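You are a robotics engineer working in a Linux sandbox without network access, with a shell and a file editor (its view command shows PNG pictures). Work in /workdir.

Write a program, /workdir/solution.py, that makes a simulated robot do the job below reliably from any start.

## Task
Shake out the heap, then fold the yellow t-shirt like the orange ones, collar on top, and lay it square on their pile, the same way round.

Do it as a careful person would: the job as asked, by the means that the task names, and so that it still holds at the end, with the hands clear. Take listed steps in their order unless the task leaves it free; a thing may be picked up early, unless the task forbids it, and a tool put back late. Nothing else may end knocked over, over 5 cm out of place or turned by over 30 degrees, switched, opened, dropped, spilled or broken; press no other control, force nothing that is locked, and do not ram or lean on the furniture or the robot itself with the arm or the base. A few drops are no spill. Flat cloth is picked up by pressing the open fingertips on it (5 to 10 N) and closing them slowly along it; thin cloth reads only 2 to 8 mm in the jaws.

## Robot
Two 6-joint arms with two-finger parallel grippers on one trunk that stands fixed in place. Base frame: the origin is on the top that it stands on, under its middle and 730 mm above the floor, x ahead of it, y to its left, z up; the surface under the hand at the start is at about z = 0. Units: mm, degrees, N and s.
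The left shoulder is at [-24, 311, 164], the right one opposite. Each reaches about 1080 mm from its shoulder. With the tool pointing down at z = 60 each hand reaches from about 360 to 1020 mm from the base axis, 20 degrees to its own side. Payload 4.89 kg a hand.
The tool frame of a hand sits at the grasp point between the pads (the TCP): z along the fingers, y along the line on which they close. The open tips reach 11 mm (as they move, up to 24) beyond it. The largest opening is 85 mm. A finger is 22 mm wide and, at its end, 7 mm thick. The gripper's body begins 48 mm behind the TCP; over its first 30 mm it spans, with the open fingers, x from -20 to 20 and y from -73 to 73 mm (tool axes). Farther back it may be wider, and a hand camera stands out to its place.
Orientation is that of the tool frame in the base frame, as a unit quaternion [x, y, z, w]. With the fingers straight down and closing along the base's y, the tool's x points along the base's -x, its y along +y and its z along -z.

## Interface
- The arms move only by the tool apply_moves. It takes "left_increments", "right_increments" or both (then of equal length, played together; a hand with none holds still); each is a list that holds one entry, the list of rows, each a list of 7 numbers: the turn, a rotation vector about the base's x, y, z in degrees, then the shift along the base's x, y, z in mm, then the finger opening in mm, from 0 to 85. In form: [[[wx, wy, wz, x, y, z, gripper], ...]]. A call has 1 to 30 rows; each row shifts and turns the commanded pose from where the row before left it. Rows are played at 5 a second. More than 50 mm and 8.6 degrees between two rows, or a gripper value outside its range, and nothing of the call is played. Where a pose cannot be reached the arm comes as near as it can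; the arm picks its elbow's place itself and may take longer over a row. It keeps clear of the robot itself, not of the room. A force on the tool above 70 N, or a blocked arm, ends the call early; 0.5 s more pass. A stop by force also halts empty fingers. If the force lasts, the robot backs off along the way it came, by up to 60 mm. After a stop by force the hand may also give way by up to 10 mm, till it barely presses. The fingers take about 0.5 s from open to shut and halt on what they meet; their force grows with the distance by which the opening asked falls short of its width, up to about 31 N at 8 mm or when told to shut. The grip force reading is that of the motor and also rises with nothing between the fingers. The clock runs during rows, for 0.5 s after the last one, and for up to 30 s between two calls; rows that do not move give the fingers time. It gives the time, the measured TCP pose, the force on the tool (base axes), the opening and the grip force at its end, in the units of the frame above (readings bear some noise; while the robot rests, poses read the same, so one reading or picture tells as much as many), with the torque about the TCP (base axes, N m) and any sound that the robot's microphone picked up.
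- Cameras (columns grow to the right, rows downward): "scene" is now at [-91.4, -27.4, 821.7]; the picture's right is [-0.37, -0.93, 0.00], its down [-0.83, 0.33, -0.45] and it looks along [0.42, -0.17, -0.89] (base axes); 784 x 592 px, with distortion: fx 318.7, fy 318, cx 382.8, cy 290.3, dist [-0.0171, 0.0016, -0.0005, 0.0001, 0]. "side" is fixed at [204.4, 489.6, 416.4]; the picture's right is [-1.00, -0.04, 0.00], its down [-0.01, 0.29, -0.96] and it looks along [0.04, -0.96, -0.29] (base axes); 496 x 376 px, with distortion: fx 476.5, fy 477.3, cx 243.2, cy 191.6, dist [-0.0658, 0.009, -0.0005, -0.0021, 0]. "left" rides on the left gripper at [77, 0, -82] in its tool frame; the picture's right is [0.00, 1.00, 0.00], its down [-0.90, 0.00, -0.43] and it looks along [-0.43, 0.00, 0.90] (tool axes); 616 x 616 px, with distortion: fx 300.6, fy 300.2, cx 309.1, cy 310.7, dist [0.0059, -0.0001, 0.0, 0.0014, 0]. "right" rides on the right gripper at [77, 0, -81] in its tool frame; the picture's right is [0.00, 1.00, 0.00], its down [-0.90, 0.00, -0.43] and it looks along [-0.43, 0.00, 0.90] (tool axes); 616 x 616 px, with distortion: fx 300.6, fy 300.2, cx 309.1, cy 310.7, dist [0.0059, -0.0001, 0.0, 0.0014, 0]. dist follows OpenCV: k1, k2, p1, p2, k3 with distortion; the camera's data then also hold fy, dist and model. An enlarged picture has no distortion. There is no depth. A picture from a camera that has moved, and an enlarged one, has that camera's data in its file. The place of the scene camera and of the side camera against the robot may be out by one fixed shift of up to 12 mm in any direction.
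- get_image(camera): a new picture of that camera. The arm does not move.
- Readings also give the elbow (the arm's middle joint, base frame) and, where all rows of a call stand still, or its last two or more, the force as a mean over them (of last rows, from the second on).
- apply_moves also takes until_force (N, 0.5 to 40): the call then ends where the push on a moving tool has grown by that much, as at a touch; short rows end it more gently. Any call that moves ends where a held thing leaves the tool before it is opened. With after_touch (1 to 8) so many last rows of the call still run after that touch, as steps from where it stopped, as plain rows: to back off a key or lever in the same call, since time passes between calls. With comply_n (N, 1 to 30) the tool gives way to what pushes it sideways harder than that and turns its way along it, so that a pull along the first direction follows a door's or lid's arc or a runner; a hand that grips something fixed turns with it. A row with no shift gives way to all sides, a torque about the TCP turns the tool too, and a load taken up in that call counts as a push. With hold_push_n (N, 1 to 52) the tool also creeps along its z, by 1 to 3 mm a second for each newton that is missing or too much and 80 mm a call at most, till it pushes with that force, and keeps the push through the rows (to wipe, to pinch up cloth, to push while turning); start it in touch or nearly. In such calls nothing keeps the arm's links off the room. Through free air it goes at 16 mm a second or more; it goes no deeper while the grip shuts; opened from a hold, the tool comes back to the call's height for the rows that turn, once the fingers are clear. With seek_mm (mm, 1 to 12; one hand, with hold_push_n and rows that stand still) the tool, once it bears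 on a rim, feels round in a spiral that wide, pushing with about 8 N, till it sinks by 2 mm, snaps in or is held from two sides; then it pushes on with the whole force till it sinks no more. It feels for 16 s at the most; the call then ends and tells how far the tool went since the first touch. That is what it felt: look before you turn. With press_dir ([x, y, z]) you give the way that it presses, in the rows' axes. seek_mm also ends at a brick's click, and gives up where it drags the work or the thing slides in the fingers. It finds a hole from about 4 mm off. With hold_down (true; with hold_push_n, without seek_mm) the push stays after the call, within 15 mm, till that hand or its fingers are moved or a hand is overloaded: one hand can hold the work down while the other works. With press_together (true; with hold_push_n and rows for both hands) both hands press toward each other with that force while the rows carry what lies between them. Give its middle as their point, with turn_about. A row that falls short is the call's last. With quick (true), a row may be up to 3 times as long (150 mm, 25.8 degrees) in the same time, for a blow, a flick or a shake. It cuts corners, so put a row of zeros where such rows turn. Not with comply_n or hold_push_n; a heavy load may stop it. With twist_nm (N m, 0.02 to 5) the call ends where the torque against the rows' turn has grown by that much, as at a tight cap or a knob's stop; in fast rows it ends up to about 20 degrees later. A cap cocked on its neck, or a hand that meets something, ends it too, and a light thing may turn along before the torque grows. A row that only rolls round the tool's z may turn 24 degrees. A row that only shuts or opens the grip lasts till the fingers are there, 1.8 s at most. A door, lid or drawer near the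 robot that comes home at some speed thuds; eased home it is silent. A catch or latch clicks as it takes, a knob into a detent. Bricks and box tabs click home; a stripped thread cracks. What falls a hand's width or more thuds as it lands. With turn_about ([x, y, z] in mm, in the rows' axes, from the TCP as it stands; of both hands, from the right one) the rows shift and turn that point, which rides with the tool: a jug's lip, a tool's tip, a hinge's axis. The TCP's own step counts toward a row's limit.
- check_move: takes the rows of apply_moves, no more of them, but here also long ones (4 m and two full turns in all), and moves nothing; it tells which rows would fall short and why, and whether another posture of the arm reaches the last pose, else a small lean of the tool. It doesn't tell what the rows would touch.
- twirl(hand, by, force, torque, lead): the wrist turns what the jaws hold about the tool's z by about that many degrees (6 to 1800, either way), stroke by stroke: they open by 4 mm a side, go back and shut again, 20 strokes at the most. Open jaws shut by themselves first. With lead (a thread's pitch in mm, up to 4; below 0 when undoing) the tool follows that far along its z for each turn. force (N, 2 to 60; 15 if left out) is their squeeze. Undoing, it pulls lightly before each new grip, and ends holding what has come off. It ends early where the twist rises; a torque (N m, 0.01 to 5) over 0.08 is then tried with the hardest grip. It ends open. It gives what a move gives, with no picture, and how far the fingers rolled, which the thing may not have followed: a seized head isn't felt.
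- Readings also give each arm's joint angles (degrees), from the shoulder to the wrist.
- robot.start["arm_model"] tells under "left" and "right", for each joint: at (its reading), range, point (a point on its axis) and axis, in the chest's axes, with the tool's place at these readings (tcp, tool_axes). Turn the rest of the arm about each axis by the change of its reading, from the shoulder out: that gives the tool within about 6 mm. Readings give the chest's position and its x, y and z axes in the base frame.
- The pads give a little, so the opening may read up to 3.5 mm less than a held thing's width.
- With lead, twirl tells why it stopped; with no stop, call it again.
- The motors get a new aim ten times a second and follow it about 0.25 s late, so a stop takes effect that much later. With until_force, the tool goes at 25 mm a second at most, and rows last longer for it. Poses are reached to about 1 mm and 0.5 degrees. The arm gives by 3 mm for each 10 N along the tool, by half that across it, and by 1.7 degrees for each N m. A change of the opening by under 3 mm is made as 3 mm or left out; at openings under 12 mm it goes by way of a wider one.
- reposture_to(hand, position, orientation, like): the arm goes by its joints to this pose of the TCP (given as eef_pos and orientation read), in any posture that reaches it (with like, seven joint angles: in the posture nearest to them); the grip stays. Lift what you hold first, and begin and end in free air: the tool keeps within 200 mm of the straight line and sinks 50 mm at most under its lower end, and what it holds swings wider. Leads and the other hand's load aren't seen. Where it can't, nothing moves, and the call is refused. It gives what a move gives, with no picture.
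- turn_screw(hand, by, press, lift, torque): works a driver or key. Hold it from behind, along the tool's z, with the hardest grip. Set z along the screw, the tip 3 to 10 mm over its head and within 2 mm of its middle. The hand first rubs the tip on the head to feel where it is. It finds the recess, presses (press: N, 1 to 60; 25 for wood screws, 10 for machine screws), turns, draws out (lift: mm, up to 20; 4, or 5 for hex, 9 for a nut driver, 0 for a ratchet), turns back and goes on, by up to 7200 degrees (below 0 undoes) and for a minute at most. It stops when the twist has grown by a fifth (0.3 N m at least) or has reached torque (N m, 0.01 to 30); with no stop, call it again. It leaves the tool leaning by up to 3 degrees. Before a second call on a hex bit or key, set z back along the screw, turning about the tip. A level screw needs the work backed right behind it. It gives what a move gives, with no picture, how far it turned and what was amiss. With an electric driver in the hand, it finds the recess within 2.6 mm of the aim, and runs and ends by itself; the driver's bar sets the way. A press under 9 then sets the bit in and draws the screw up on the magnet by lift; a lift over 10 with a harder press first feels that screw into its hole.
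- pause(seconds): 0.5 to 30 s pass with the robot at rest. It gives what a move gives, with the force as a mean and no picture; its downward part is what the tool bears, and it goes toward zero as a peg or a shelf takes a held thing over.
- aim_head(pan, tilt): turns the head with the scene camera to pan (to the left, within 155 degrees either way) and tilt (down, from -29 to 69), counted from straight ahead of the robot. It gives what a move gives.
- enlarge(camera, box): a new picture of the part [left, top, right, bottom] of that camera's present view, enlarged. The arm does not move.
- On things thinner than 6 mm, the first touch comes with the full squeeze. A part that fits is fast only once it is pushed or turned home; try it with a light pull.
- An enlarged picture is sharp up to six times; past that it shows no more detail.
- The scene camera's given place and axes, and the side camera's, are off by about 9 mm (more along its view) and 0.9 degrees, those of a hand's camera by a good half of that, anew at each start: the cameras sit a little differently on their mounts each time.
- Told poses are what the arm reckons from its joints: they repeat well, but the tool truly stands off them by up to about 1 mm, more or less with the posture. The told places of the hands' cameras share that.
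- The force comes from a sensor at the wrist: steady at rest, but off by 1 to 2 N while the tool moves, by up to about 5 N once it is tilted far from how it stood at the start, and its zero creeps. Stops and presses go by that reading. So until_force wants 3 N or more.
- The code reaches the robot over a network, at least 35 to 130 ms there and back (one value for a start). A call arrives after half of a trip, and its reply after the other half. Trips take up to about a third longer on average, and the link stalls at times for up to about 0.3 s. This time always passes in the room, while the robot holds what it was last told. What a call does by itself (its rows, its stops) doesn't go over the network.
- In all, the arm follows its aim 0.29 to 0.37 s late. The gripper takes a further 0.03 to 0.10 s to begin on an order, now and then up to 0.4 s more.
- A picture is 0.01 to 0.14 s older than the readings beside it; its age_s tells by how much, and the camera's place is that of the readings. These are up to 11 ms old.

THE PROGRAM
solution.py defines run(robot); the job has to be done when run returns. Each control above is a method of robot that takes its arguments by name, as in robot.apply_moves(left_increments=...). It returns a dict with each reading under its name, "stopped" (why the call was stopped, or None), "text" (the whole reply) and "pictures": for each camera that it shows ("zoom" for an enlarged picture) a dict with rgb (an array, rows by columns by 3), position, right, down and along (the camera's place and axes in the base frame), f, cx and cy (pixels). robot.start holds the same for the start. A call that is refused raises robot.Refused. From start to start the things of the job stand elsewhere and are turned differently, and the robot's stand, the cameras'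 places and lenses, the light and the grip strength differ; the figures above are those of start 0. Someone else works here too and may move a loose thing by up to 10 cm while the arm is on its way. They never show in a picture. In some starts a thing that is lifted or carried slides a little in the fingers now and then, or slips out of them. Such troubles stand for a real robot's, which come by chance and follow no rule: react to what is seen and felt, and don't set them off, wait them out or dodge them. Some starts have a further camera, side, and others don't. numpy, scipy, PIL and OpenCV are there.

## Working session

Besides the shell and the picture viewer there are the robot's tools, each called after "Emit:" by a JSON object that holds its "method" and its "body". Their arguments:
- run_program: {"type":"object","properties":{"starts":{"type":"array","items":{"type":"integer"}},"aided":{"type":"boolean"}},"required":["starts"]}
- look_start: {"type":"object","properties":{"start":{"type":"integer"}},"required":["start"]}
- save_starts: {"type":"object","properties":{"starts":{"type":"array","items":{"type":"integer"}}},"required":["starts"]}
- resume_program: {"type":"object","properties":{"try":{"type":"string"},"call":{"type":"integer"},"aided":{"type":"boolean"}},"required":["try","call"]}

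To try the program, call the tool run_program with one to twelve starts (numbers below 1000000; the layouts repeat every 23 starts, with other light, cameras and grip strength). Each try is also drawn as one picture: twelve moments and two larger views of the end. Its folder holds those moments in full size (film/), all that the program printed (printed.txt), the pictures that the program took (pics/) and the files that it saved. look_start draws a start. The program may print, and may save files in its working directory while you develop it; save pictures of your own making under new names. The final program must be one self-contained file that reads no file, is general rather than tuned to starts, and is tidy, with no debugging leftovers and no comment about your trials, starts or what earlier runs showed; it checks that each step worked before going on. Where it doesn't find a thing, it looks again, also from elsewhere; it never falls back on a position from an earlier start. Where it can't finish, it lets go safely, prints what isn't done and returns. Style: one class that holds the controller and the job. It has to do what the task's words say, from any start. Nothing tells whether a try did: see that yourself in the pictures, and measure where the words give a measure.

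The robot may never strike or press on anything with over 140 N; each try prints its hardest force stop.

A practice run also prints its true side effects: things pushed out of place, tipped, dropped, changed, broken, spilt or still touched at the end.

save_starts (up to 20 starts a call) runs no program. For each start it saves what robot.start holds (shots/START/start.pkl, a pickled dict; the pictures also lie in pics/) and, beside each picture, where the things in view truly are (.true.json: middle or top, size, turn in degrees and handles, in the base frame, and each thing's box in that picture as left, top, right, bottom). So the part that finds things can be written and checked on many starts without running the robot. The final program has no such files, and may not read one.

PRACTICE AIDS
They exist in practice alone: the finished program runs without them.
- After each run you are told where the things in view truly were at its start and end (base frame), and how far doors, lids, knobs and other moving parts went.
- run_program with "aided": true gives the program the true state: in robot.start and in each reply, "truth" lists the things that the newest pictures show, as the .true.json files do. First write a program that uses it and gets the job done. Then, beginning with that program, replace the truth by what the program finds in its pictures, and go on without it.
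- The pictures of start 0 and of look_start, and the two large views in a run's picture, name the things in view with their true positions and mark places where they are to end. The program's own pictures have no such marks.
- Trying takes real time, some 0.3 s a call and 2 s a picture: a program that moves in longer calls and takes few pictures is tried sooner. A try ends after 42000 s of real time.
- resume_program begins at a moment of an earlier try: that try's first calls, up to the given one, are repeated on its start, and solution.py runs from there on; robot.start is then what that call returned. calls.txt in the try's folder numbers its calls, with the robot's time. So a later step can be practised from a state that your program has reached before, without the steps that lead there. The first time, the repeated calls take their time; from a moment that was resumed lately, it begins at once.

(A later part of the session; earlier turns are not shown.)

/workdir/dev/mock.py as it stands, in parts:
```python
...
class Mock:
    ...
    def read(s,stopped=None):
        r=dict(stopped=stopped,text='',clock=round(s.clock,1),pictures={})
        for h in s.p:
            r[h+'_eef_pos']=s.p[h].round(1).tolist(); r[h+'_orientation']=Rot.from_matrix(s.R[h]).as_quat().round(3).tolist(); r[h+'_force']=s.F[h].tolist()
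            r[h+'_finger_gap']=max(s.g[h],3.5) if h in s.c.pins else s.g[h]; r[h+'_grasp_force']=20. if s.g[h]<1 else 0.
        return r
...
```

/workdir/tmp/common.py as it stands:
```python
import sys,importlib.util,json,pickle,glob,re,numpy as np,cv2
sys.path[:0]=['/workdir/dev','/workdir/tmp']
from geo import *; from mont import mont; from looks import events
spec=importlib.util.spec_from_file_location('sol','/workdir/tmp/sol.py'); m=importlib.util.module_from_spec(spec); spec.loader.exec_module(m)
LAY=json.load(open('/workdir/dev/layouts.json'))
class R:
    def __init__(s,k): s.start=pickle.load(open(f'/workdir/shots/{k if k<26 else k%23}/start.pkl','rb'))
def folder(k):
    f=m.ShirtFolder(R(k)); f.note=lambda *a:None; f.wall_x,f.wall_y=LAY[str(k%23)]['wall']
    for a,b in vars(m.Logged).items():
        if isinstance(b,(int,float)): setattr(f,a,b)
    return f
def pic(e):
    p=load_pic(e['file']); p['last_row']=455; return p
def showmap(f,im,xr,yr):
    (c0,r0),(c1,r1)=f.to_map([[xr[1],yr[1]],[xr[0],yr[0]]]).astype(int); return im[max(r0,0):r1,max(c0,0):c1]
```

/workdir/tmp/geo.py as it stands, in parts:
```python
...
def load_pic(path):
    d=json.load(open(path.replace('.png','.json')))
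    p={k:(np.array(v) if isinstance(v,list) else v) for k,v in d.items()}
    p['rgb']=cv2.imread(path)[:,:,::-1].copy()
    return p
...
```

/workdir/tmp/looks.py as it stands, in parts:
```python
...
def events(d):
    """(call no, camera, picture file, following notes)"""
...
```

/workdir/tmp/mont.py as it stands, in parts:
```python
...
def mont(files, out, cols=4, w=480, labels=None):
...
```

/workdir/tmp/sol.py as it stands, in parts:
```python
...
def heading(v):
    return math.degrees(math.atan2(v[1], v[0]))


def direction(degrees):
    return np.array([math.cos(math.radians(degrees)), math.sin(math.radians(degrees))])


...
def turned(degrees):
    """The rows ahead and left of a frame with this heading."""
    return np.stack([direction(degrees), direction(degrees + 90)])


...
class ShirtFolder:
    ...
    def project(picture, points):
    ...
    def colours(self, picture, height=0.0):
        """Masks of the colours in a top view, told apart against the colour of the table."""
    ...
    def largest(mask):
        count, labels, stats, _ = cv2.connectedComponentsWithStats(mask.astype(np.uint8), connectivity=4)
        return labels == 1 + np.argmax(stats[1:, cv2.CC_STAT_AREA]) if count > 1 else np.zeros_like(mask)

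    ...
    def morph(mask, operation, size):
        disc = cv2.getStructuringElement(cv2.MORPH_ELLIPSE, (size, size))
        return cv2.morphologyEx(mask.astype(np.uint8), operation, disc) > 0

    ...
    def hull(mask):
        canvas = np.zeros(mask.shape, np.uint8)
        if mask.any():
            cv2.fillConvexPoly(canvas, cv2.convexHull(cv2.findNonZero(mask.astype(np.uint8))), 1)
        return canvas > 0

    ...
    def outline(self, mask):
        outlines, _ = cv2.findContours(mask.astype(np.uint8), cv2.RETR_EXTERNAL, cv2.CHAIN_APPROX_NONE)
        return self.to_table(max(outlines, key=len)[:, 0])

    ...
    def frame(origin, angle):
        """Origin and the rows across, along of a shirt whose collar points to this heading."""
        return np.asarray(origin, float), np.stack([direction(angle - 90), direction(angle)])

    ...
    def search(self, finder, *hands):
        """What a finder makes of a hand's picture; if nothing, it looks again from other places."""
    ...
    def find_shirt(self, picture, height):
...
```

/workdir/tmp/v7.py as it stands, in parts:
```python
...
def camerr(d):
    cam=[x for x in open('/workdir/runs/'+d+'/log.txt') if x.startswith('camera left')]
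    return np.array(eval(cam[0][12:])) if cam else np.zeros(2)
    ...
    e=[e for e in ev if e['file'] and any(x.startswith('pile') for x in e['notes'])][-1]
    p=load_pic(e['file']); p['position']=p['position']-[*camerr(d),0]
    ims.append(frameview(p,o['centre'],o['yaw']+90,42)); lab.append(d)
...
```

View /workdir/tmp/m1.png

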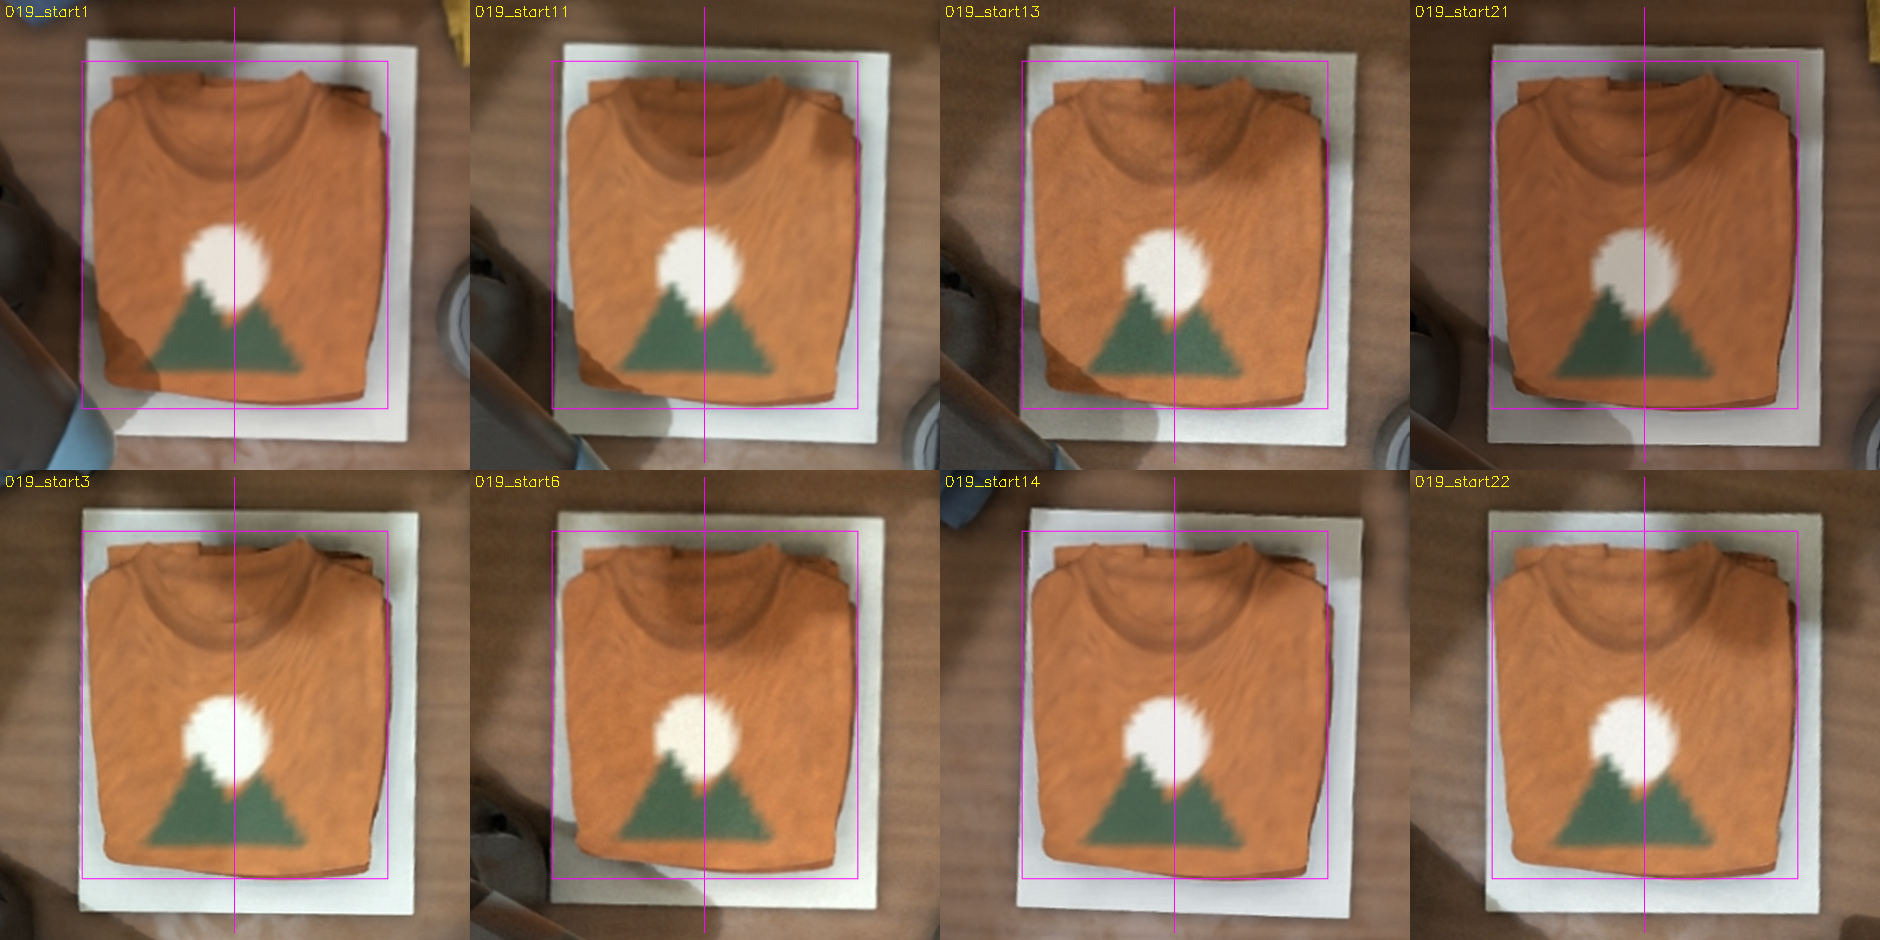

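```bash
cd /workdir/tmp; cat > ax.py <<'EOF'
from common import *
from v7 import camerr
def axis(f,sun,hills):
    edge=f.outline(hills); angle=m.heading(sun-edge.mean(0))
    for depth in (14,8,5):
        ahead,across=((edge-edge.mean(0))@m.turned(angle).T).T
        base=(ahead<np.percentile(ahead,15)+depth)&(np.abs(across)<48)
        angle-=np.degrees(np.arctan(np.polyfit(across[base],ahead[base],1)[0]))
    return angle
def axis2(f,sun,hills):
    pts=f.map_xy[hills]; angles=m.heading(sun-pts.mean(0))+np.arange(-20,20.1,0.5)
    ahead=(pts-pts.mean(0))@np.array([m.direction(a) for a in angles]).T
    low=np.sort(ahead,0)[:len(pts)//8].mean(0)
    return angles[low.argmax()]
def tip(f,mask,sun,ang,side):
    axes=f.frame(sun,ang)[1]; local=(f.outline(mask)-sun)@axes.T*[side,1]
    near=local[np.linalg.norm(local-[60,141],axis=1)<40]
    if not len(near): return np.array([np.nan]*2)
    return near[(near@[0.15,1]).argmax()]*[side,1]
rows=[]
for d in sorted(glob.glob('/workdir/runs/01[789]_start*')):
    d=d.split('/')[-1]; k=int(d.split('start')[1]); f=folder(k)
    for e in events('/workdir/runs/'+d):
        n=' '.join(e['notes'])
        if not e['file'] or 'truth' not in n: continue
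        T=json.loads([x for x in e['notes'] if 'truth' in x][0].strip()[6:])
        kind='pile' if re.search(r'(^| )pile \[',n) else 'packet' if 'packet' in n else 'strip' if 'box [' in n else 'flat' if 'fits' in n else None
        if not kind: continue
        p=pic(e)
        cam=[x for x in open('/workdir/runs/'+d+'/log.txt') if x.startswith('camera '+e['cam'])]
        if cam and e['n']>12: p['position']=p['position']-[*eval(cam[0].split(' ',2)[2]),0]
        try:
            if kind=='pile':
                o=max([t for t in T if 'orange' in t['name']],key=lambda t:t['centre'][2])
                c=f.colours(p,45); inside=np.linalg.norm(f.map_xy-o['centre'][:2],axis=-1)<125
                inside&=f.morph(f.hull(f.largest(f.morph(c['orange'],cv2.MORPH_OPEN,7))),cv2.MORPH_ERODE,11)
                sun=f.map_xy[f.largest(c['white']&inside)].mean(0); h=f.largest(c['green']&inside)
                rows.append((kind,d,axis(f,sun,h)-o['yaw']-90,axis2(f,sun,h)-o['yaw']-90,float(re.search(r'pile \[.*?\] (\S+)',n)[1])-o['yaw']-90)); continue
            z={'packet':66,'strip':9,'flat':4}[kind]; c=f.colours(p,z); s=f.find_shirt(p,z)
            if s.sun is None: continue
            h=f.largest(c['green']&s.motif); neck=np.array([t for t in T if 'yellow' in t['name']][0]['neck'][:2])
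            a1,a2=axis(f,s.sun,h),axis2(f,s.sun,h)
            r=[(neck-s.sun)@f.frame(s.sun,a)[1].T for a in (a1,a2)]
            t=[tip(f,s.mask,s.sun,a2,sd) for sd in(-1,1)]
            rows.append((kind,d,*r[0],*r[1],h.sum()*4,t[0][0]-r[1][0],t[1][0]-r[1][0],t[0][1],t[1][1]))
        except Exception as x: print(d,kind,repr(x))
for kind in('pile','flat','strip','packet'):
    R=[r for r in rows if r[0]==kind]; A=np.array([r[2:] for r in R],float)
    print(kind,len(R),'mean',np.nanmean(A,0).round(1),'sd',np.nanstd(A,0).round(1))
    if kind!='pile':
        for r in R: print('  ',r[1],np.round(r[2:]).tolist())
EOF
python3 ax.py
```

```text
019_start16 flat ValueError('max() iterable argument is empty')
pile 130 mean [-1.1 -2.6 -2.5] sd [1.3 3.  0.8]
flat 23 mean [-3.0000e-01  1.1000e+02 -1.1000e+00  1.1000e+02  3.2127e+03 -5.4100e+01
  6.0400e+01  1.3700e+02  1.4300e+02] sd [ 16.8  45.4  16.5  45.4 751.7  13.4  17.2   9.6   7.5]
   018_start0 [-7.0, 124.0, -7.0, 124.0, 3388.0, -50.0, 59.0, 133.0, 137.0]
   018_start11 [9.0, -16.0, 8.0, -16.0, 3440.0, nan, nan, nan, nan]
   018_start11 [-9.0, 36.0, -9.0, 36.0, 3432.0, nan, nan, nan, nan]
   018_start19 [-6.0, 126.0, -7.0, 126.0, 3392.0, -55.0, 57.0, 131.0, 144.0]
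   018_start19 [57.0, -28.0, 57.0, -28.0, 2376.0, nan, nan, nan, nan]
   018_start2 [4.0, 118.0, 2.0, 118.0, 3576.0, -60.0, 59.0, 128.0, 136.0]
   018_start20 [-42.0, 107.0, -39.0, 108.0, 108.0, 2.0, 133.0, 110.0, 142.0]
   018_start20 [4.0, 112.0, 3.0, 112.0, 3480.0, -55.0, 57.0, 129.0, 128.0]
   019_start1 [4.0, 117.0, 3.0, 117.0, 3140.0, -49.0, 54.0, 133.0, 127.0]
   019_start11 [12.0, 134.0, 10.0, 134.0, 3560.0, -60.0, 50.0, 143.0, 146.0]
   019_start13 [-25.0, 123.0, -25.0, 123.0, 2720.0, -55.0, 55.0, 127.0, 147.0]
   019_start13 [-12.0, 130.0, -15.0, 130.0, 3540.0, -60.0, 58.0, 140.0, 144.0]
   019_start14 [-4.0, 133.0, -4.0, 133.0, 3564.0, -60.0, 55.0, 147.0, 146.0]
   019_start16 [6.0, 133.0, 6.0, 133.0, 3640.0, -58.0, 58.0, 146.0, 148.0]
   019_start19 [2.0, 130.0, 1.0, 130.0, 3552.0, -56.0, 60.0, 135.0, 144.0]
   019_start21 [-2.0, 132.0, -4.0, 132.0, 3296.0, -57.0, 58.0, 141.0, 150.0]
   019_start22 [-1.0, 133.0, -2.0, 133.0, 3736.0, -62.0, 54.0, 149.0, 152.0]
   019_start3 [-9.0, 134.0, -11.0, 134.0, 2472.0, -54.0, 57.0, 142.0, 150.0]
   019_start3 [-5.0, 138.0, -7.0, 138.0, 3740.0, -61.0, 54.0, 146.0, 154.0]
   019_start4 [1.0, 115.0, 1.0, 115.0, 3236.0, -56.0, 67.0, 125.0, 130.0]
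   019_start4 [7.0, 135.0, 5.0, 135.0, 3404.0, -58.0, 46.0, 145.0, 146.0]
   019_start6 [10.0, 130.0, 9.0, 130.0, 3444.0, -60.0, 58.0, 143.0, 143.0]
   019_start7 [1.0, 132.0, -1.0, 132.0, 3656.0, -58.0, 61.0, 146.0, 148.0]
strip 19 mean [-1.0000e+00  1.3050e+02 -2.7000e+00  1.3060e+02  3.5152e+03 -5.3600e+01
  5.6200e+01  1.3960e+02  1.4260e+02] sd [  7.9   8.1   7.4   8.1 117.1   5.9   4.2   6.2   6.8]
   017_start11 [13.0, 152.0, 10.0, 153.0, 3628.0, -53.0, 43.0, 152.0, 156.0]
   017_start18 [-6.0, 134.0, -6.0, 134.0, 3472.0, -56.0, 58.0, 145.0, 150.0]
   017_start6 [-18.0, 128.0, -17.0, 128.0, 3352.0, -33.0, 57.0, 138.0, 134.0]
   018_start0 [-8.0, 127.0, -9.0, 127.0, 3436.0, -52.0, 60.0, 134.0, 134.0]
   018_start11 [3.0, 127.0, 1.0, 127.0, 3632.0, -55.0, 57.0, 136.0, 141.0]
   018_start2 [12.0, 121.0, 9.0, 122.0, 3520.0, -56.0, 55.0, 126.0, 145.0]
   018_start20 [-3.0, 124.0, -4.0, 124.0, 3316.0, -47.0, 60.0, 138.0, 130.0]
   019_start1 [7.0, 128.0, 3.0, 128.0, 3608.0, -51.0, 57.0, 140.0, 138.0]
   019_start11 [4.0, 128.0, 2.0, 128.0, 3536.0, -53.0, 54.0, 140.0, 146.0]
   019_start13 [-8.0, 131.0, -9.0, 131.0, 3456.0, -58.0, 58.0, 143.0, 143.0]
   019_start14 [3.0, 129.0, 2.0, 129.0, 3496.0, -60.0, 58.0, 141.0, 142.0]
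   019_start16 [10.0, 123.0, 9.0, 123.0, 3488.0, -59.0, 59.0, 134.0, 137.0]
   019_start19 [-2.0, 134.0, -4.0, 134.0, 3376.0, -51.0, 55.0, 139.0, 145.0]
   019_start21 [-8.0, 124.0, -9.0, 124.0, 3336.0, -54.0, 58.0, 131.0, 139.0]
   019_start22 [-2.0, 130.0, -4.0, 130.0, 3752.0, -56.0, 59.0, 143.0, 143.0]
   019_start3 [-5.0, 132.0, -7.0, 132.0, 3620.0, -60.0, 57.0, 143.0, 147.0]
   019_start4 [-8.0, 152.0, -11.0, 152.0, 3516.0, -50.0, 48.0, 153.0, 158.0]
   019_start6 [4.0, 127.0, 2.0, 127.0, 3580.0, -57.0, 55.0, 136.0, 143.0]
   019_start7 [-7.0, 127.0, -9.0, 127.0, 3668.0, -56.0, 60.0, 139.0, 140.0]
packet 18 mean [ 1.4000e+00  1.3310e+02  8.0000e-01  1.3310e+02  3.3789e+03 -5.1300e+01
  5.4200e+01  1.4120e+02  1.4130e+02] sd [  8.5   8.6   8.7   8.6 176.6   4.7   7.    8.2   8.7]
   017_start11 [8.0, 152.0, 10.0, 152.0, 3340.0, -49.0, 57.0, 153.0, 160.0]
   017_start18 [3.0, 137.0, 2.0, 137.0, 3396.0, -49.0, 51.0, 150.0, 150.0]
   017_start6 [-11.0, 132.0, -12.0, 132.0, 3136.0, -43.0, 61.0, 140.0, 133.0]
   018_start0 [-2.0, 132.0, -3.0, 132.0, 3480.0, -50.0, 56.0, 151.0, 141.0]
   018_start11 [3.0, 127.0, 4.0, 127.0, 3344.0, -50.0, 58.0, 133.0, 134.0]
   018_start2 [15.0, 125.0, 13.0, 125.0, 3468.0, -55.0, 52.0, 131.0, 140.0]
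   018_start20 [-6.0, 129.0, -7.0, 129.0, 3440.0, -47.0, 63.0, 139.0, 126.0]
   019_start1 [10.0, 128.0, 9.0, 128.0, 3260.0, -50.0, 54.0, 141.0, 131.0]
   019_start11 [3.0, 131.0, 3.0, 131.0, 3116.0, -51.0, 57.0, 132.0, 136.0]
   019_start13 [-8.0, 131.0, -10.0, 131.0, 3348.0, -55.0, 59.0, 136.0, 141.0]
   019_start14 [1.0, 130.0, -1.0, 130.0, 3376.0, -46.0, 54.0, 142.0, 142.0]
   019_start19 [17.0, 134.0, 17.0, 134.0, 3348.0, -59.0, 47.0, 148.0, 143.0]
   019_start21 [-8.0, 129.0, -7.0, 129.0, 3228.0, -48.0, 53.0, 131.0, 138.0]
   019_start22 [7.0, 136.0, 5.0, 136.0, 3652.0, -55.0, 55.0, 146.0, 146.0]
   019_start3 [-3.0, 132.0, -5.0, 132.0, 3712.0, -59.0, 57.0, 145.0, 151.0]
   019_start4 [4.0, 159.0, 5.0, 159.0, 3476.0, -45.0, 29.0, 158.0, 157.0]
   019_start6 [6.0, 124.0, 5.0, 124.0, 3056.0, -56.0, 56.0, 131.0, 139.0]
   019_start7 [-14.0, 128.0, -14.0, 128.0, 3644.0, -56.0, 56.0, 136.0, 135.0]
```

```bash
cd /workdir/tmp; cat > v8.py <<'EOF'
from common import *
ims=[];lab=[]
for d in sys.argv[1:]:
    ev=events('/workdir/runs/'+d)
    sc=[e for e in ev if e['cam']=='scene'][-2]; sd=[e for e in ev if e['cam']=='side'][-2:]
    T=json.loads([x for x in sc['notes'] if 'truth' in x][0].strip()[6:]); y=[t for t in T if 'yellow' in t['name']][0]
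    L=open('/workdir/runs/'+d+'/log.txt').read().split('\n'); i=[k for k,l in enumerate(L) if l.startswith('#%d '%sc['n'])][0]
    l,r=[np.array(eval(re.search(r'\[.*?\]',x)[0])) for x in L[i-2:i]]; mid=(l+r)[:3]/2; a=m.heading(l-r)-90
    g=lambda p:np.r_[(np.array(p)[:2]-mid[:2])@m.turned(a).T,p[2]].round().astype(int).tolist()
    print(d,l[3:],r[3:],'neck',g(y['neck']),'hem',[g(c) for c in y['own_corners'][:2]],'cor',[g(c) for c in y['corners']],'c',g(y['centre']))
    p=load_pic(sc['file']); c=project(p,np.r_[mid[:2],120]); ims.append(cv2.getRectSubPix(p['rgb'][:,:,::-1].copy(),(240,180),tuple(map(float,c)))); lab.append(d)
    ims.append(cv2.imread(sd[0]['file'])); lab.append('')
mont(ims,'/workdir/tmp/m1.png',4,480,lab)
EOF
python3 v8.py 019_start{3,6,7,14,22}; python3 v8.py 019_start{1,4,11,13,19,21}; grep -h "blue" /workdir/shots/1/pics/000_scene.true.json | head -c 1500
```

```text
019_start3 [-91   0   0] [89  0 20] neck [20, 1, 58] hem [[-12, 37, 56], [13, -9, 59]] cor [[-23, -88, 219], [41, -93, 67], [44, 88, 72], [-28, 81, 66]] c [1, 1, 174]
019_start6 [-93   0   5] [87  1 30] neck [17, -1, 56] hem [[0, 29, 56], [-13, -45, 44]] cor [[-46, -56, 52], [49, -91, 71], [47, 94, 79], [-36, 98, 70]] c [2, 5, 169]
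019_start7 [-89   0  -5] [90  0 15] neck [25, 8, 58] hem [[-4, 72, 53], [-11, 0, 59]] cor [[-34, 97, 57], [-27, -75, 213], [33, -96, 78], [34, 119, 81]] c [2, 4, 174]
019_start14 [-93   0 -10] [87  1 15] neck [20, 8, 67] hem [[0, 23, 58], [-11, -31, 60]] cor [[-11, -87, 232], [40, -103, 94], [40, 70, 75], [-37, 90, 58]] c [2, -2, 179]
019_start22 [-83   1  -5] [97 -3 20] neck [20, -6, 53] hem [[-1, 41, 54], [-7, -50, 58]] cor [[-45, 84, 56], [-28, -86, 60], [47, -105, 80], [42, 88, 83]] c [0, -2, 175]
019_start1 [-95  -1  -5] [85  1 10] neck [14, -3, 61] hem [[-6, 49, 67], [-27, -84, 32]] cor [[-50, -80, 54], [43, -89, 72], [50, 100, 75], [-42, 105, 67]] c [1, 7, 171]
019_start4 [-95   0   0] [86  1 10] neck [43, 5, 50] hem [[-23, -3, 64], [-14, -21, 65]] cor [[-53, 54, 55], [-16, -116, 267], [65, -83, 93], [34, 105, 129]] c [0, -7, 183]
019_start11 [-89   0   0] [91 -1 20] neck [35, -15, 59] hem [[-22, 48, 64], [-13, -8, 46]] cor [[-45, 98, 67], [-39, -71, 84], [57, -74, 67], [47, 87, 85]] c [1, 6, 172]
019_start13 [-87   0   0] [93 -1 20] neck [28, 7, 59] hem [[-5, 72, 40], [1, -12, 50]] cor [[-47, 86, 50], [-51, -66, 51], [49, -101, 71], [42, 100, 78]] c [1, 1, 170]
019_start19 [-89   0   0] [90  0 20] neck [30, -4, 54] hem [[-5, 41, 48], [-14, -36, 38]] cor [[-68, -60, 52], [47, -86, 103], [51, 84, 69], [-32, 95, 54]] c [2, 2, 171]
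019_start21 [-92   0   0] [89  1 20] neck [41, -5, 56] hem [[-7, 101, 44], [9, 5, 59]] cor [[-17, -89, 246], [29, -88, 70], [56, 102, 77], [-30, 94, 68]] c [2, 5, 168]
{"time_s": 0.0, "things": [{"name": "yellow t-shirt", "centre": [113.0, -169.0, 35.0], "corners": [[28.0, -131.0, 10.0], [45.0, -277.0, 4.0], [213.0, -197.0, 6.0], [179.0, -71.0, 10.0]], "top_z": 128.0, "own_corners": [[109.0, -250.0, 2.0], [90.0, -174.0, 1.0], [211.0, -152.0, 1.0], [40.0, -230.0, 3.0]], "lies_open": 0.17, "neck": [166.0, -78.0, 2.0], "box": [346, 264, 438, 344]}, {"name": "blue shorts", "centre": [352.0, 283.0, 33.0], "corners": [[234.0, 345.0, 10.0], [317.0, 162.0, 1.0], [473.0, 309.0, 1.0], [367.0, 417.0, 7.0]], "top_z": 123.0, "own_corners": [[404.0, 274.0, 1.0], [399.0, 391.0, 1.0], [291.0, 406.0, 3.0], [264.0, 256.0, 3.0]], "lies_open": 0.18, "neck": [335.0, 361.0, 1.0], "box": [121, 236, 235, 342]}]}
```

View /workdir/tmp/m1.png

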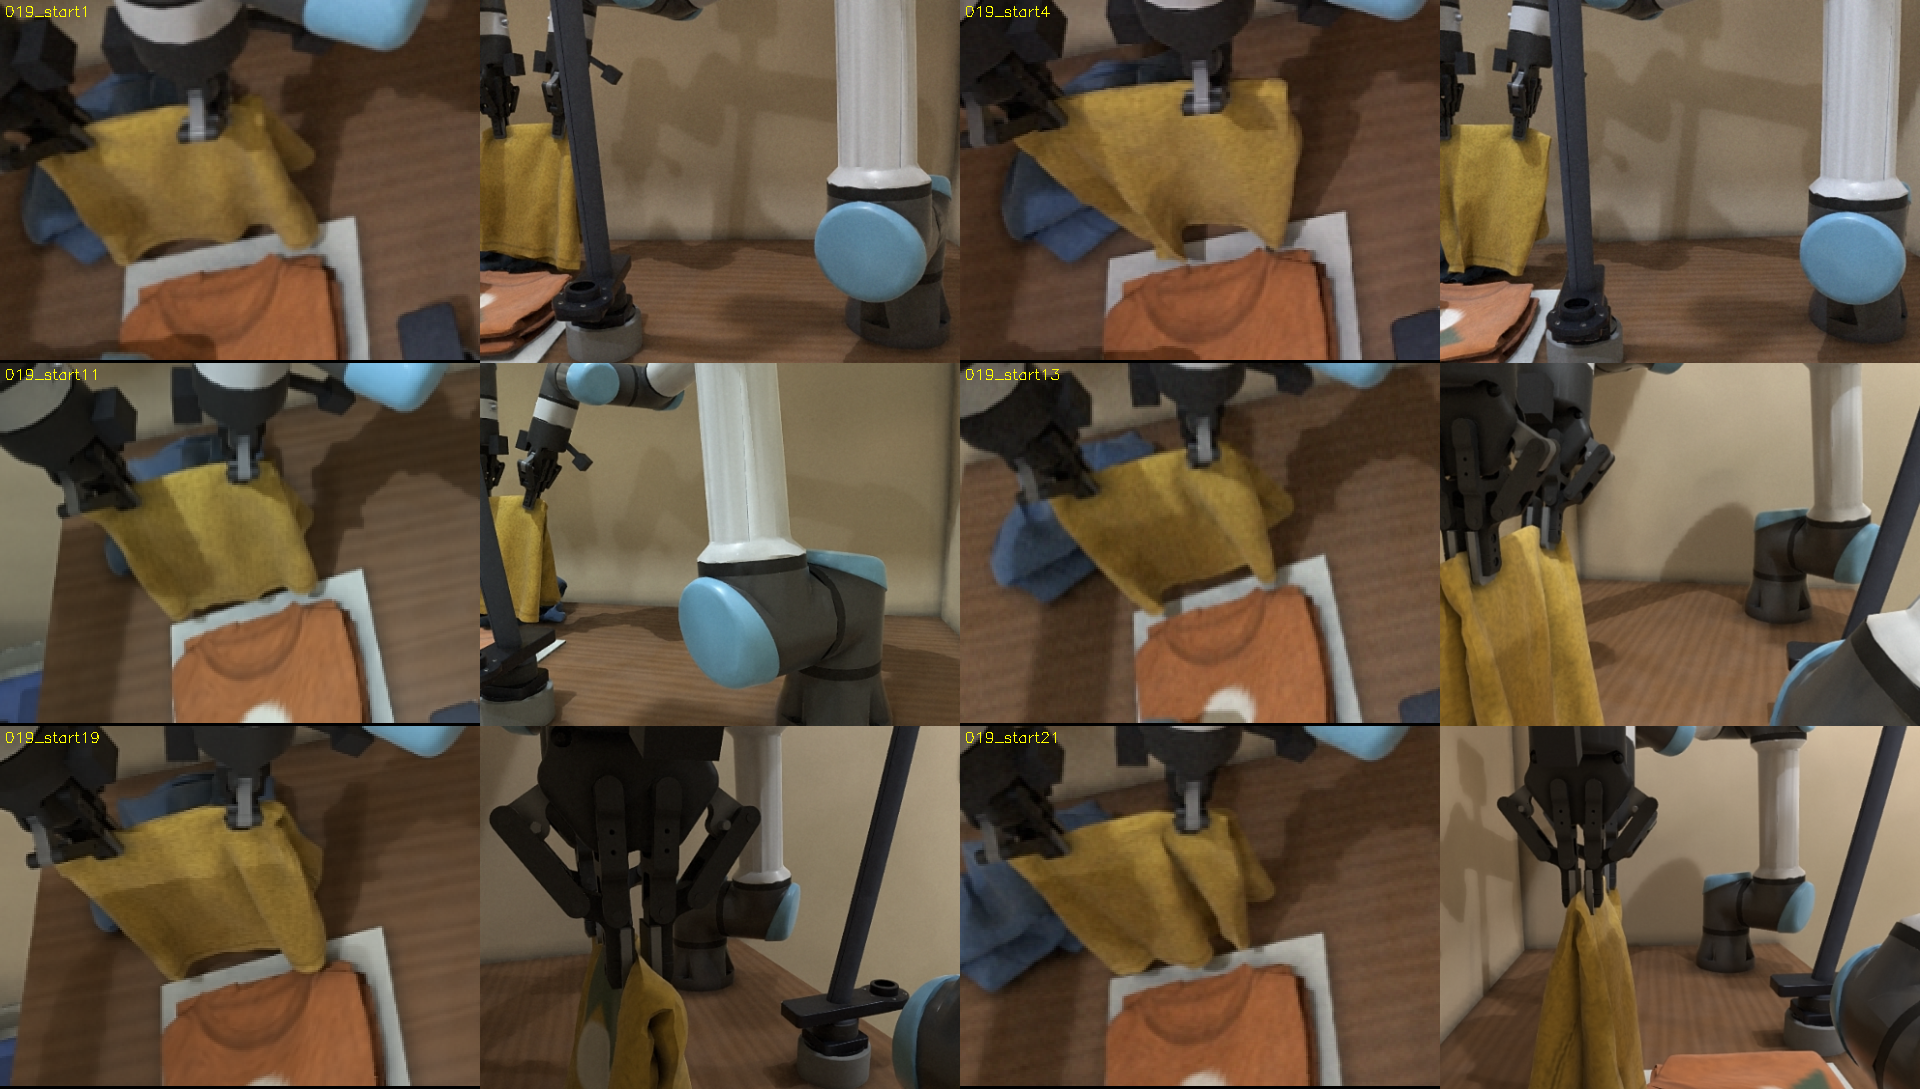

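```bash
cd /workdir/tmp; cat > v9.py <<'EOF'
import json,sys,numpy as np
for d in sys.argv[1:]:
    P=json.load(open(f'/workdir/runs/{d}/plans.json'))
    i=[k for k,p in enumerate(P) if len(p['left'])>5 and abs(p['left'][-1][2]-67)<1][-1]
    print(d)
    for a,b in zip(P[i]['left'],P[i]['right']): print('  ',np.round(a).astype(int).tolist(),np.round(b).astype(int).tolist())
    print(' then')
    for a,b in list(zip(P[i+1]['left'],P[i+1]['right']))[2:6]: print('  ',np.round(a).astype(int).tolist(),np.round(b).astype(int).tolist())
EOF
python3 v9.py 019_start{1,4,11,19}; for s in 1 4 11 19; do grep -A16 "== stack" ../runs/019_start$s/log.txt | grep -v truth | cut -c1-140 | tail -12;  grep -B8 "== check" ../runs/019_start$s/log.txt | grep -v "^#" | cut -c1-420 | head -3; done
```

```text
019_start1
   [241, 234, 267, -95, -1, -5] [232, 127, 267, 85, 1, 10]
   [210, 236, 243, -95, -1, -5] [201, 130, 243, 85, 1, 10]
   [180, 239, 220, -95, 0, -5] [171, 132, 219, 85, 1, 10]
   [150, 242, 196, -96, 2, -2] [140, 135, 196, 85, -2, 10]
   [119, 245, 172, -96, 8, 3] [109, 138, 172, 84, -8, 10]
   [89, 248, 152, -96, 15, 5] [80, 140, 152, 84, -14, 9]
   [60, 251, 133, -96, 22, 6] [50, 143, 133, 84, -19, 7]
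   [30, 253, 113, -96, 31, 6] [20, 146, 113, 84, -23, 6]
   [13, 255, 98, -96, 35, 7] [3, 147, 98, 84, -27, 5]
   [-4, 256, 82, -96, 35, 8] [-13, 149, 82, 84, -32, 4]
   [-20, 258, 67, -96, 35, 8] [-30, 150, 67, 84, -35, 4]
 then
   [-20, 258, 67, -96, 35, 8] [-30, 150, 68, 85, -34, 4]
   [-34, 254, 102, -96, 26, 6] [-16, 148, 104, 85, -33, 3]
   [-34, 254, 157, -96, 19, 2] [-16, 148, 158, 85, -29, 1]
   [-8, 236, 212, -76, 10, 0] [37, 59, 217, 68, -20, 0]
019_start4
   [251, 244, 273, -95, 0, 0] [241, 118, 272, 86, 1, 10]
   [225, 246, 253, -95, 0, 0] [215, 120, 252, 86, 1, 10]
   [199, 248, 233, -95, 0, 0] [189, 122, 232, 86, 1, 10]
   [174, 250, 212, -95, 2, 0] [164, 124, 212, 86, 1, 10]
   [148, 252, 192, -95, 10, 0] [138, 126, 192, 86, 1, 10]
   [122, 254, 172, -94, 16, 3] [112, 128, 172, 86, 0, 10]
   [92, 256, 152, -94, 18, 8] [82, 130, 152, 86, -4, 9]
   [62, 258, 133, -94, 23, 11] [53, 132, 133, 86, -12, 8]
   [32, 261, 113, -94, 31, 12] [23, 134, 113, 86, -21, 6]
   [16, 262, 98, -94, 35, 12] [6, 136, 98, 86, -27, 6]
   [-1, 263, 82, -94, 35, 13] [-10, 137, 82, 86, -32, 5]
   [-18, 264, 67, -94, 35, 14] [-27, 138, 67, 86, -35, 4]
 then
   [-17, 264, 67, -94, 35, 13] [-26, 138, 68, 86, -34, 4]
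   [-31, 259, 102, -94, 26, 12] [-12, 137, 103, 86, -33, 3]
   [-31, 259, 157, -94, 19, 8] [-12, 137, 158, 86, -29, 1]
   [-5, 239, 211, -75, 10, 2] [41, 46, 217, 69, -20, 0]
019_start11
   [308, 258, 269, -89, 0, 0] [309, 155, 268, 91, -1, 20]
   [276, 258, 245, -89, 0, 0] [278, 154, 244, 91, 0, 20]
   [245, 257, 221, -89, 0, 0] [247, 154, 220, 91, 0, 20]
   [214, 256, 196, -89, 0, 0] [216, 153, 196, 91, 0, 20]
   [183, 255, 172, -89, 1, 3] [185, 153, 172, 91, 1, 20]
   [153, 255, 152, -89, 5, 8] [155, 152, 152, 91, 2, 22]
   [123, 254, 133, -89, 10, 14] [125, 152, 133, 91, 0, 26]
   [93, 253, 113, -89, 14, 20] [95, 151, 113, 91, -4, 30]
   [76, 253, 98, -89, 15, 24] [78, 151, 98, 91, -5, 34]
   [60, 253, 82, -89, 15, 24] [62, 150, 82, 91, -8, 36]
   [43, 252, 67, -89, 15, 25] [45, 150, 67, 91, -13, 36]
 then
   [44, 252, 68, -89, 15, 25] [45, 150, 68, 92, -13, 36]
   [37, 242, 104, -89, 14, 24] [50, 136, 103, 92, -12, 34]
   [37, 242, 159, -89, 9, 19] [50, 136, 158, 92, -8, 29]
   [63, 227, 214, -71, 2, 10] [108, 46, 216, 73, -2, 20]
019_start19
   [312, 269, 264, -89, 0, 0] [314, 162, 264, 90, 0, 20]
   [282, 268, 241, -89, 0, 0] [284, 162, 241, 90, 0, 20]
   [252, 268, 218, -89, 0, 0] [254, 161, 218, 90, 0, 20]
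   [223, 267, 195, -89, 0, 0] [225, 161, 195, 90, 0, 20]
   [193, 266, 172, -89, 1, 3] [195, 160, 172, 90, 1, 20]
   [163, 266, 152, -89, 5, 8] [165, 160, 152, 90, 5, 22]
   [133, 265, 133, -89, 10, 14] [135, 159, 133, 90, 7, 28]
   [103, 265, 113, -89, 14, 20] [105, 158, 113, 90, 3, 38]
   [86, 264, 98, -89, 17, 24] [88, 158, 98, 90, -3, 44]
   [69, 264, 82, -89, 22, 24] [72, 158, 82, 90, -8, 46]
   [53, 264, 67, -89, 25, 25] [55, 158, 67, 90, -13, 46]
 then
   [53, 264, 67, -89, 25, 25] [55, 157, 68, 91, -12, 46]
   [42, 253, 102, -89, 24, 24] [60, 140, 100, 91, -12, 37]
   [42, 253, 157, -89, 19, 19] [60, 140, 155, 91, -8, 29]
   [69, 238, 212, -71, 10, 10] [116, 53, 214, 72, -2, 20]
pinch {'left': [356.0, -207.0], 'right': [251.0, -212.0]}
#81 t=201.5 real=24 apply_moves [11] {}  
      left [356, -208, 5, -178, 0, 0] F [-0.4, -0.4, 1.0] gap 60.3
      right [252, -212, 5, 3, 5, 0] F [-0.3, -0.3, 0.5] gap 60.3
#82 t=206.1 real=227 apply_moves [12] {'hold_push_n': 9.0}  
      left [357, -209, 5, -178, 0, 0] F [0.4, 0.7, 8.7] gap 11.3
      right [253, -212, 5, 2, 5, 0] F [0.1, -2.4, 9.1] gap 11.9
#83 t=212.1 real=257 apply_moves [2] {}  
      left [357, -208, 12, -177, 0, 0] F [0.0, -0.3, 0.2] gap 6.1
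      right [252, -212, 13, 2, 5, 0] F [-0.6, -0.2, -0.2] gap 6.4
#84 t=217.0 real=128 apply_moves [20] {}  
      left [241, 234, 267, -95, -1, -5] F [-0.7, -0.4, 0.4] gap 6.1
   truth [{"name":"yellow t-shirt","centre":[239.0,187.0,171.0],"corners":[[183.0,109.0,79.0],[272.0,88.0,72.0],[296.0,276.0,75.0],[224.0,295.0,67.0]],"top_z":293.0,"own_corners":[[240.0,230.0,68.0],[207.0,99.0,32.0],[224.0,196.0,123.0],[238.0,172.0,94.0]],"lies_open":0.08,"neck":[252.0,176.0,61.0]},{"name":"folded orange t-shirt","centre":[69.0,198.0,37.0],"size":[215.0,244.0,21.0],"yaw":-92.0,"tilt":0,"foot_top_z":
      left [-20, 258, 67, -96, 35, 8] F [0.2, -0.9, 1.8] gap 6.1
      right [-30, 150, 68, 85, -34, 4] F [1.1, 0.9, 2.0] gap 6.1
pinch {'left': [372.0, -228.0], 'right': [248.0, -226.0]}
      tight right -4 self (7, 0) row 11 of 12 [248, -226, 6, -1, 5, 0, 60]
#91 t=223.1 real=26 apply_moves [11] {}  
      left [372, -228, 6, -181, 5, -1] F [-0.2, 0.3, 0.2] gap 60.0
      right [249, -226, 7, -1, 5, 0] F [-0.6, -0.6, 1.5] gap 60.4
#92 t=226.8 real=169 apply_moves [12] {'hold_push_n': 9.0}  
      left [374, -230, 4, -181, 5, -1] F [0.3, -1.3, 10.0] gap 10.8
      right [251, -225, 6, -1, 5, 0] F [0.3, 0.7, 9.1] gap 9.2
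#93 t=228.2 real=48 apply_moves [2] {}  
      left [373, -228, 10, -181, 5, 0] F [-0.2, 0.3, 0.2] gap 5.5
      right [249, -226, 15, -1, 5, 0] F [-0.7, -0.1, 0.8] gap 6.8
      tight right 3 self (7, 0) row 0 of 22 [249, -226, 15, -1, 5, 0, 0]
   truth [{"name":"yellow t-shirt","centre":[245.0,174.0,183.0],"corners":[[195.0,240.0,56.0],[221.0,67.0,267.0],[303.0,94.0,93.0],[288.0,283.0,129.0]],"top_z":298.0,"own_corners":[[223.0,180.0,64.0],[230.0,161.0,65.0],[243.0,177.0,116.0],[259.0,189.0,131.0]],"lies_open":0.12,"neck":[289.0,183.0,50.0]},{"name":"folded orange t-shirt","centre":[75.0,197.0,37.0],"size":[215.0,244.0,21.0],"yaw":-91.0,"tilt":0,"foot_top_
      left [-17, 264, 67, -94, 35, 13] F [0.9, 0.0, 1.3] gap 5.2
      right [-26, 138, 68, 86, -35, 4] F [2.0, -1.0, 1.1] gap 6.0
pinch {'left': [417.0, -206.0], 'right': [317.0, -207.0]}
#81 t=182.7 real=18 apply_moves [11] {}  
      left [417, -205, 6, -179, 5, 0] F [0.3, -0.5, -0.3] gap 60.1
      right [316, -207, 8, 1, 15, 0] F [-0.8, -1.0, -0.5] gap 60.1
#82 t=187.0 real=151 apply_moves [12] {'hold_push_n': 9.0}  
      left [419, -206, 5, -179, 5, 0] F [-0.2, -0.1, 9.4] gap 12.1
      right [319, -208, 6, 1, 15, 0] F [-1.6, -2.1, 9.2] gap 11.7
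#83 t=193.0 real=263 apply_moves [2] {}  
      left [418, -205, 11, -179, 5, 0] F [0.1, -0.4, -0.3] gap 6.2
      right [319, -208, 15, 1, 15, 0] F [-0.5, -0.6, -1.0] gap 6.6
#84 t=198.0 real=180 apply_moves [21] {}  
      left [308, 258, 269, -89, 0, 0] F [-0.1, -0.6, 0.2] gap 6.2
   truth [{"name":"yellow t-shirt","centre":[309.0,213.0,172.0],"corners":[[261.0,303.0,67.0],[270.0,136.0,84.0],[366.0,133.0,67.0],[355.0,294.0,85.0]],"top_z":294.0,"own_corners":[[285.0,254.0,64.0],[298.0,198.0,46.0],[293.0,248.0,135.0],[329.0,185.0,107.0]],"lies_open":0.09,"neck":[344.0,192.0,59.0]},{"name":"folded orange t-shirt","centre":[140.0,208.0,37.0],"size":[215.0,244.0,21.0],"yaw":-86.0,"tilt":0,"foot_top
      left [44, 252, 68, -89, 15, 25] F [-0.9, -1.3, 1.5] gap 6.2
      right [45, 150, 68, 92, -13, 36] F [3.1, 2.3, 4.1] gap 6.6
pinch {'left': [419.0, -203.0], 'right': [314.0, -205.0]}
#57 t=126.5 real=23 apply_moves [11] {}  
      left [418, -202, 5, -179, 5, 0] F [-0.3, 0.2, 0.9] gap 60.5
      right [315, -204, 9, 1, 15, 0] F [-0.1, -0.6, -0.3] gap 60.5
#58 t=130.2 real=165 apply_moves [12] {'hold_push_n': 9.0}  
      left [420, -203, 4, -179, 5, 0] F [0.5, 2.2, 9.1] gap 11.5
      right [317, -203, 6, 1, 15, 0] F [-0.1, 1.5, 12.1] gap 11.5
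#59 t=132.1 real=99 apply_moves [2] {}  
      left [420, -202, 12, -179, 5, 0] F [0.4, -0.2, 0.6] gap 6.3
      right [317, -205, 15, 1, 15, 0] F [0.8, -0.3, -0.2] gap 6.7
#60 t=138.0 real=281 apply_moves [21] {}  
      left [312, 269, 264, -89, 0, 0] F [0.6, 0.0, 0.3] gap 6.3
   truth [{"name":"yellow t-shirt","centre":[315.0,218.0,171.0],"corners":[[246.0,154.0,52.0],[362.0,129.0,103.0],[362.0,301.0,69.0],[280.0,311.0,54.0]],"top_z":288.0,"own_corners":[[307.0,255.0,48.0],[300.0,179.0,38.0],[310.0,234.0,129.0],[346.0,171.0,134.0]],"lies_open":0.1,"neck":[343.0,212.0,54.0]},{"name":"folded orange t-shirt","centre":[146.0,212.0,37.0],"size":[215.0,244.0,21.0],"yaw":-86.0,"tilt":0,"foot_top
      left [53, 264, 67, -89, 25, 25] F [-0.1, -1.2, 3.3] gap 6.3
      right [55, 157, 68, 91, -12, 46] F [0.3, 1.6, 0.3] gap 6.3
```

```bash
cd /workdir; cat runs/01[789]_start*/log.txt | grep -E "STOP|TROUBLE" | sed -E 's/^#[0-9]+ t=[0-9.]+ real=[0-9]+ //; s/[0-9.-]+/N/g' | cut -c1-230 | sort | uniq -c | sort -rn | head -20; echo; cat runs/019_start*/log.txt | grep "^#.*apply_moves" | sed -E 's/^.*\} +//; s/[0-9.-]+/N/g' | cut -c1-200| sort | uniq -c | sort -rn | head; echo; grep -h "tight" runs/019_start*/log.txt | awk '{print $2,$3,$4,$5,$6}' | sort | uniq -c | sort -rn | head -30; for s in 1 4 11 13 19 21 3 6 7 14 16 22; do grep "^pile" runs/019_start$s/log.txt | sed -n '2p;$p' | cut -c6-30 | tr '\n' ' '; echo; done
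```

```text
     47 apply_moves [N] {'until_force': N} STOP stopped in row N (right hand): the force on the tool changed by as much as was asked; the commanded pose now lies on the row's line, as far along as the tool got stopped in row N (right hand
     44 apply_moves [N] {'until_force': N} STOP stopped in row N (left hand): the force on the tool changed by as much as was asked; the commanded pose now lies on the row's line, as far along as the tool got stopped in row N (left hand):
      5 TROUBLE the shirt stays tangled
      3 TROUBLE the shirt does not lie square on the pile
      2 TROUBLE the right hand holds no cloth
      1 apply_moves [N] {} STOP stopped in row N (right hand): the held thing left the tool; the commanded pose is now the measured one stopped in row N (right hand): the held thing left the tool; the commanded pose is now the measured on
      1 TROUBLE the shirt on the pile is not folded neatly
      1 TROUBLE the left hand holds no cloth
      1 TROUBLE a move ended early: stopped in row N (right hand): the held thing left the tool; the commanded pose is now the measured one

    658 
     23 STOP stopped in row N (left hand): the force on the tool changed by as much as was asked; the commanded pose now lies on the row's line, as far along as the tool got stopped in row N (left hand): the 
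     15 STOP stopped in row N (right hand): the force on the tool changed by as much as was asked; the commanded pose now lies on the row's line, as far along as the tool got stopped in row N (right hand): th

      1 right 4 self (7, 0)
      1 right 3 self (7, 0)
      1 right -4 self (7, 0)
[66.09, 195.55] -5.08 [22 [66.2, 195.85] -5.22 [222 
[72.93, 193.97] -4.5 [221 [72.2, 194.11] -4.34 [222 
[136.98, 202.79] 1.5 [220 [136.74, 203.12] 1.24 [22 
[141.69, 207.36] 1.42 [22 [141.43, 207.7] 2.0 [221. 
[143.94, 212.21] 1.24 [22 [144.21, 212.37] 1.14 [22 
[154.9, 199.16] -1.83 [22 [154.74, 199.82] -1.97 [2 
[229.7, 187.05] -1.77 [22 [229.13, 186.94] -0.79 [2 
[190.71, 216.83] -1.63 [2 [191.31, 217.21] -2.61 [2 
[202.93, 164.95] 0.15 [22 [202.95, 164.95] 0.17 [22 
[262.86, 131.8] -3.65 [22 [262.64, 132.07] -3.33 [2 
[222.21, 169.05] -2.06 [2 [222.3, 169.09] -2.18 [22 
[215.59, 178.29] 7.35 [22 [215.19, 178.87] 7.85 [22 
```

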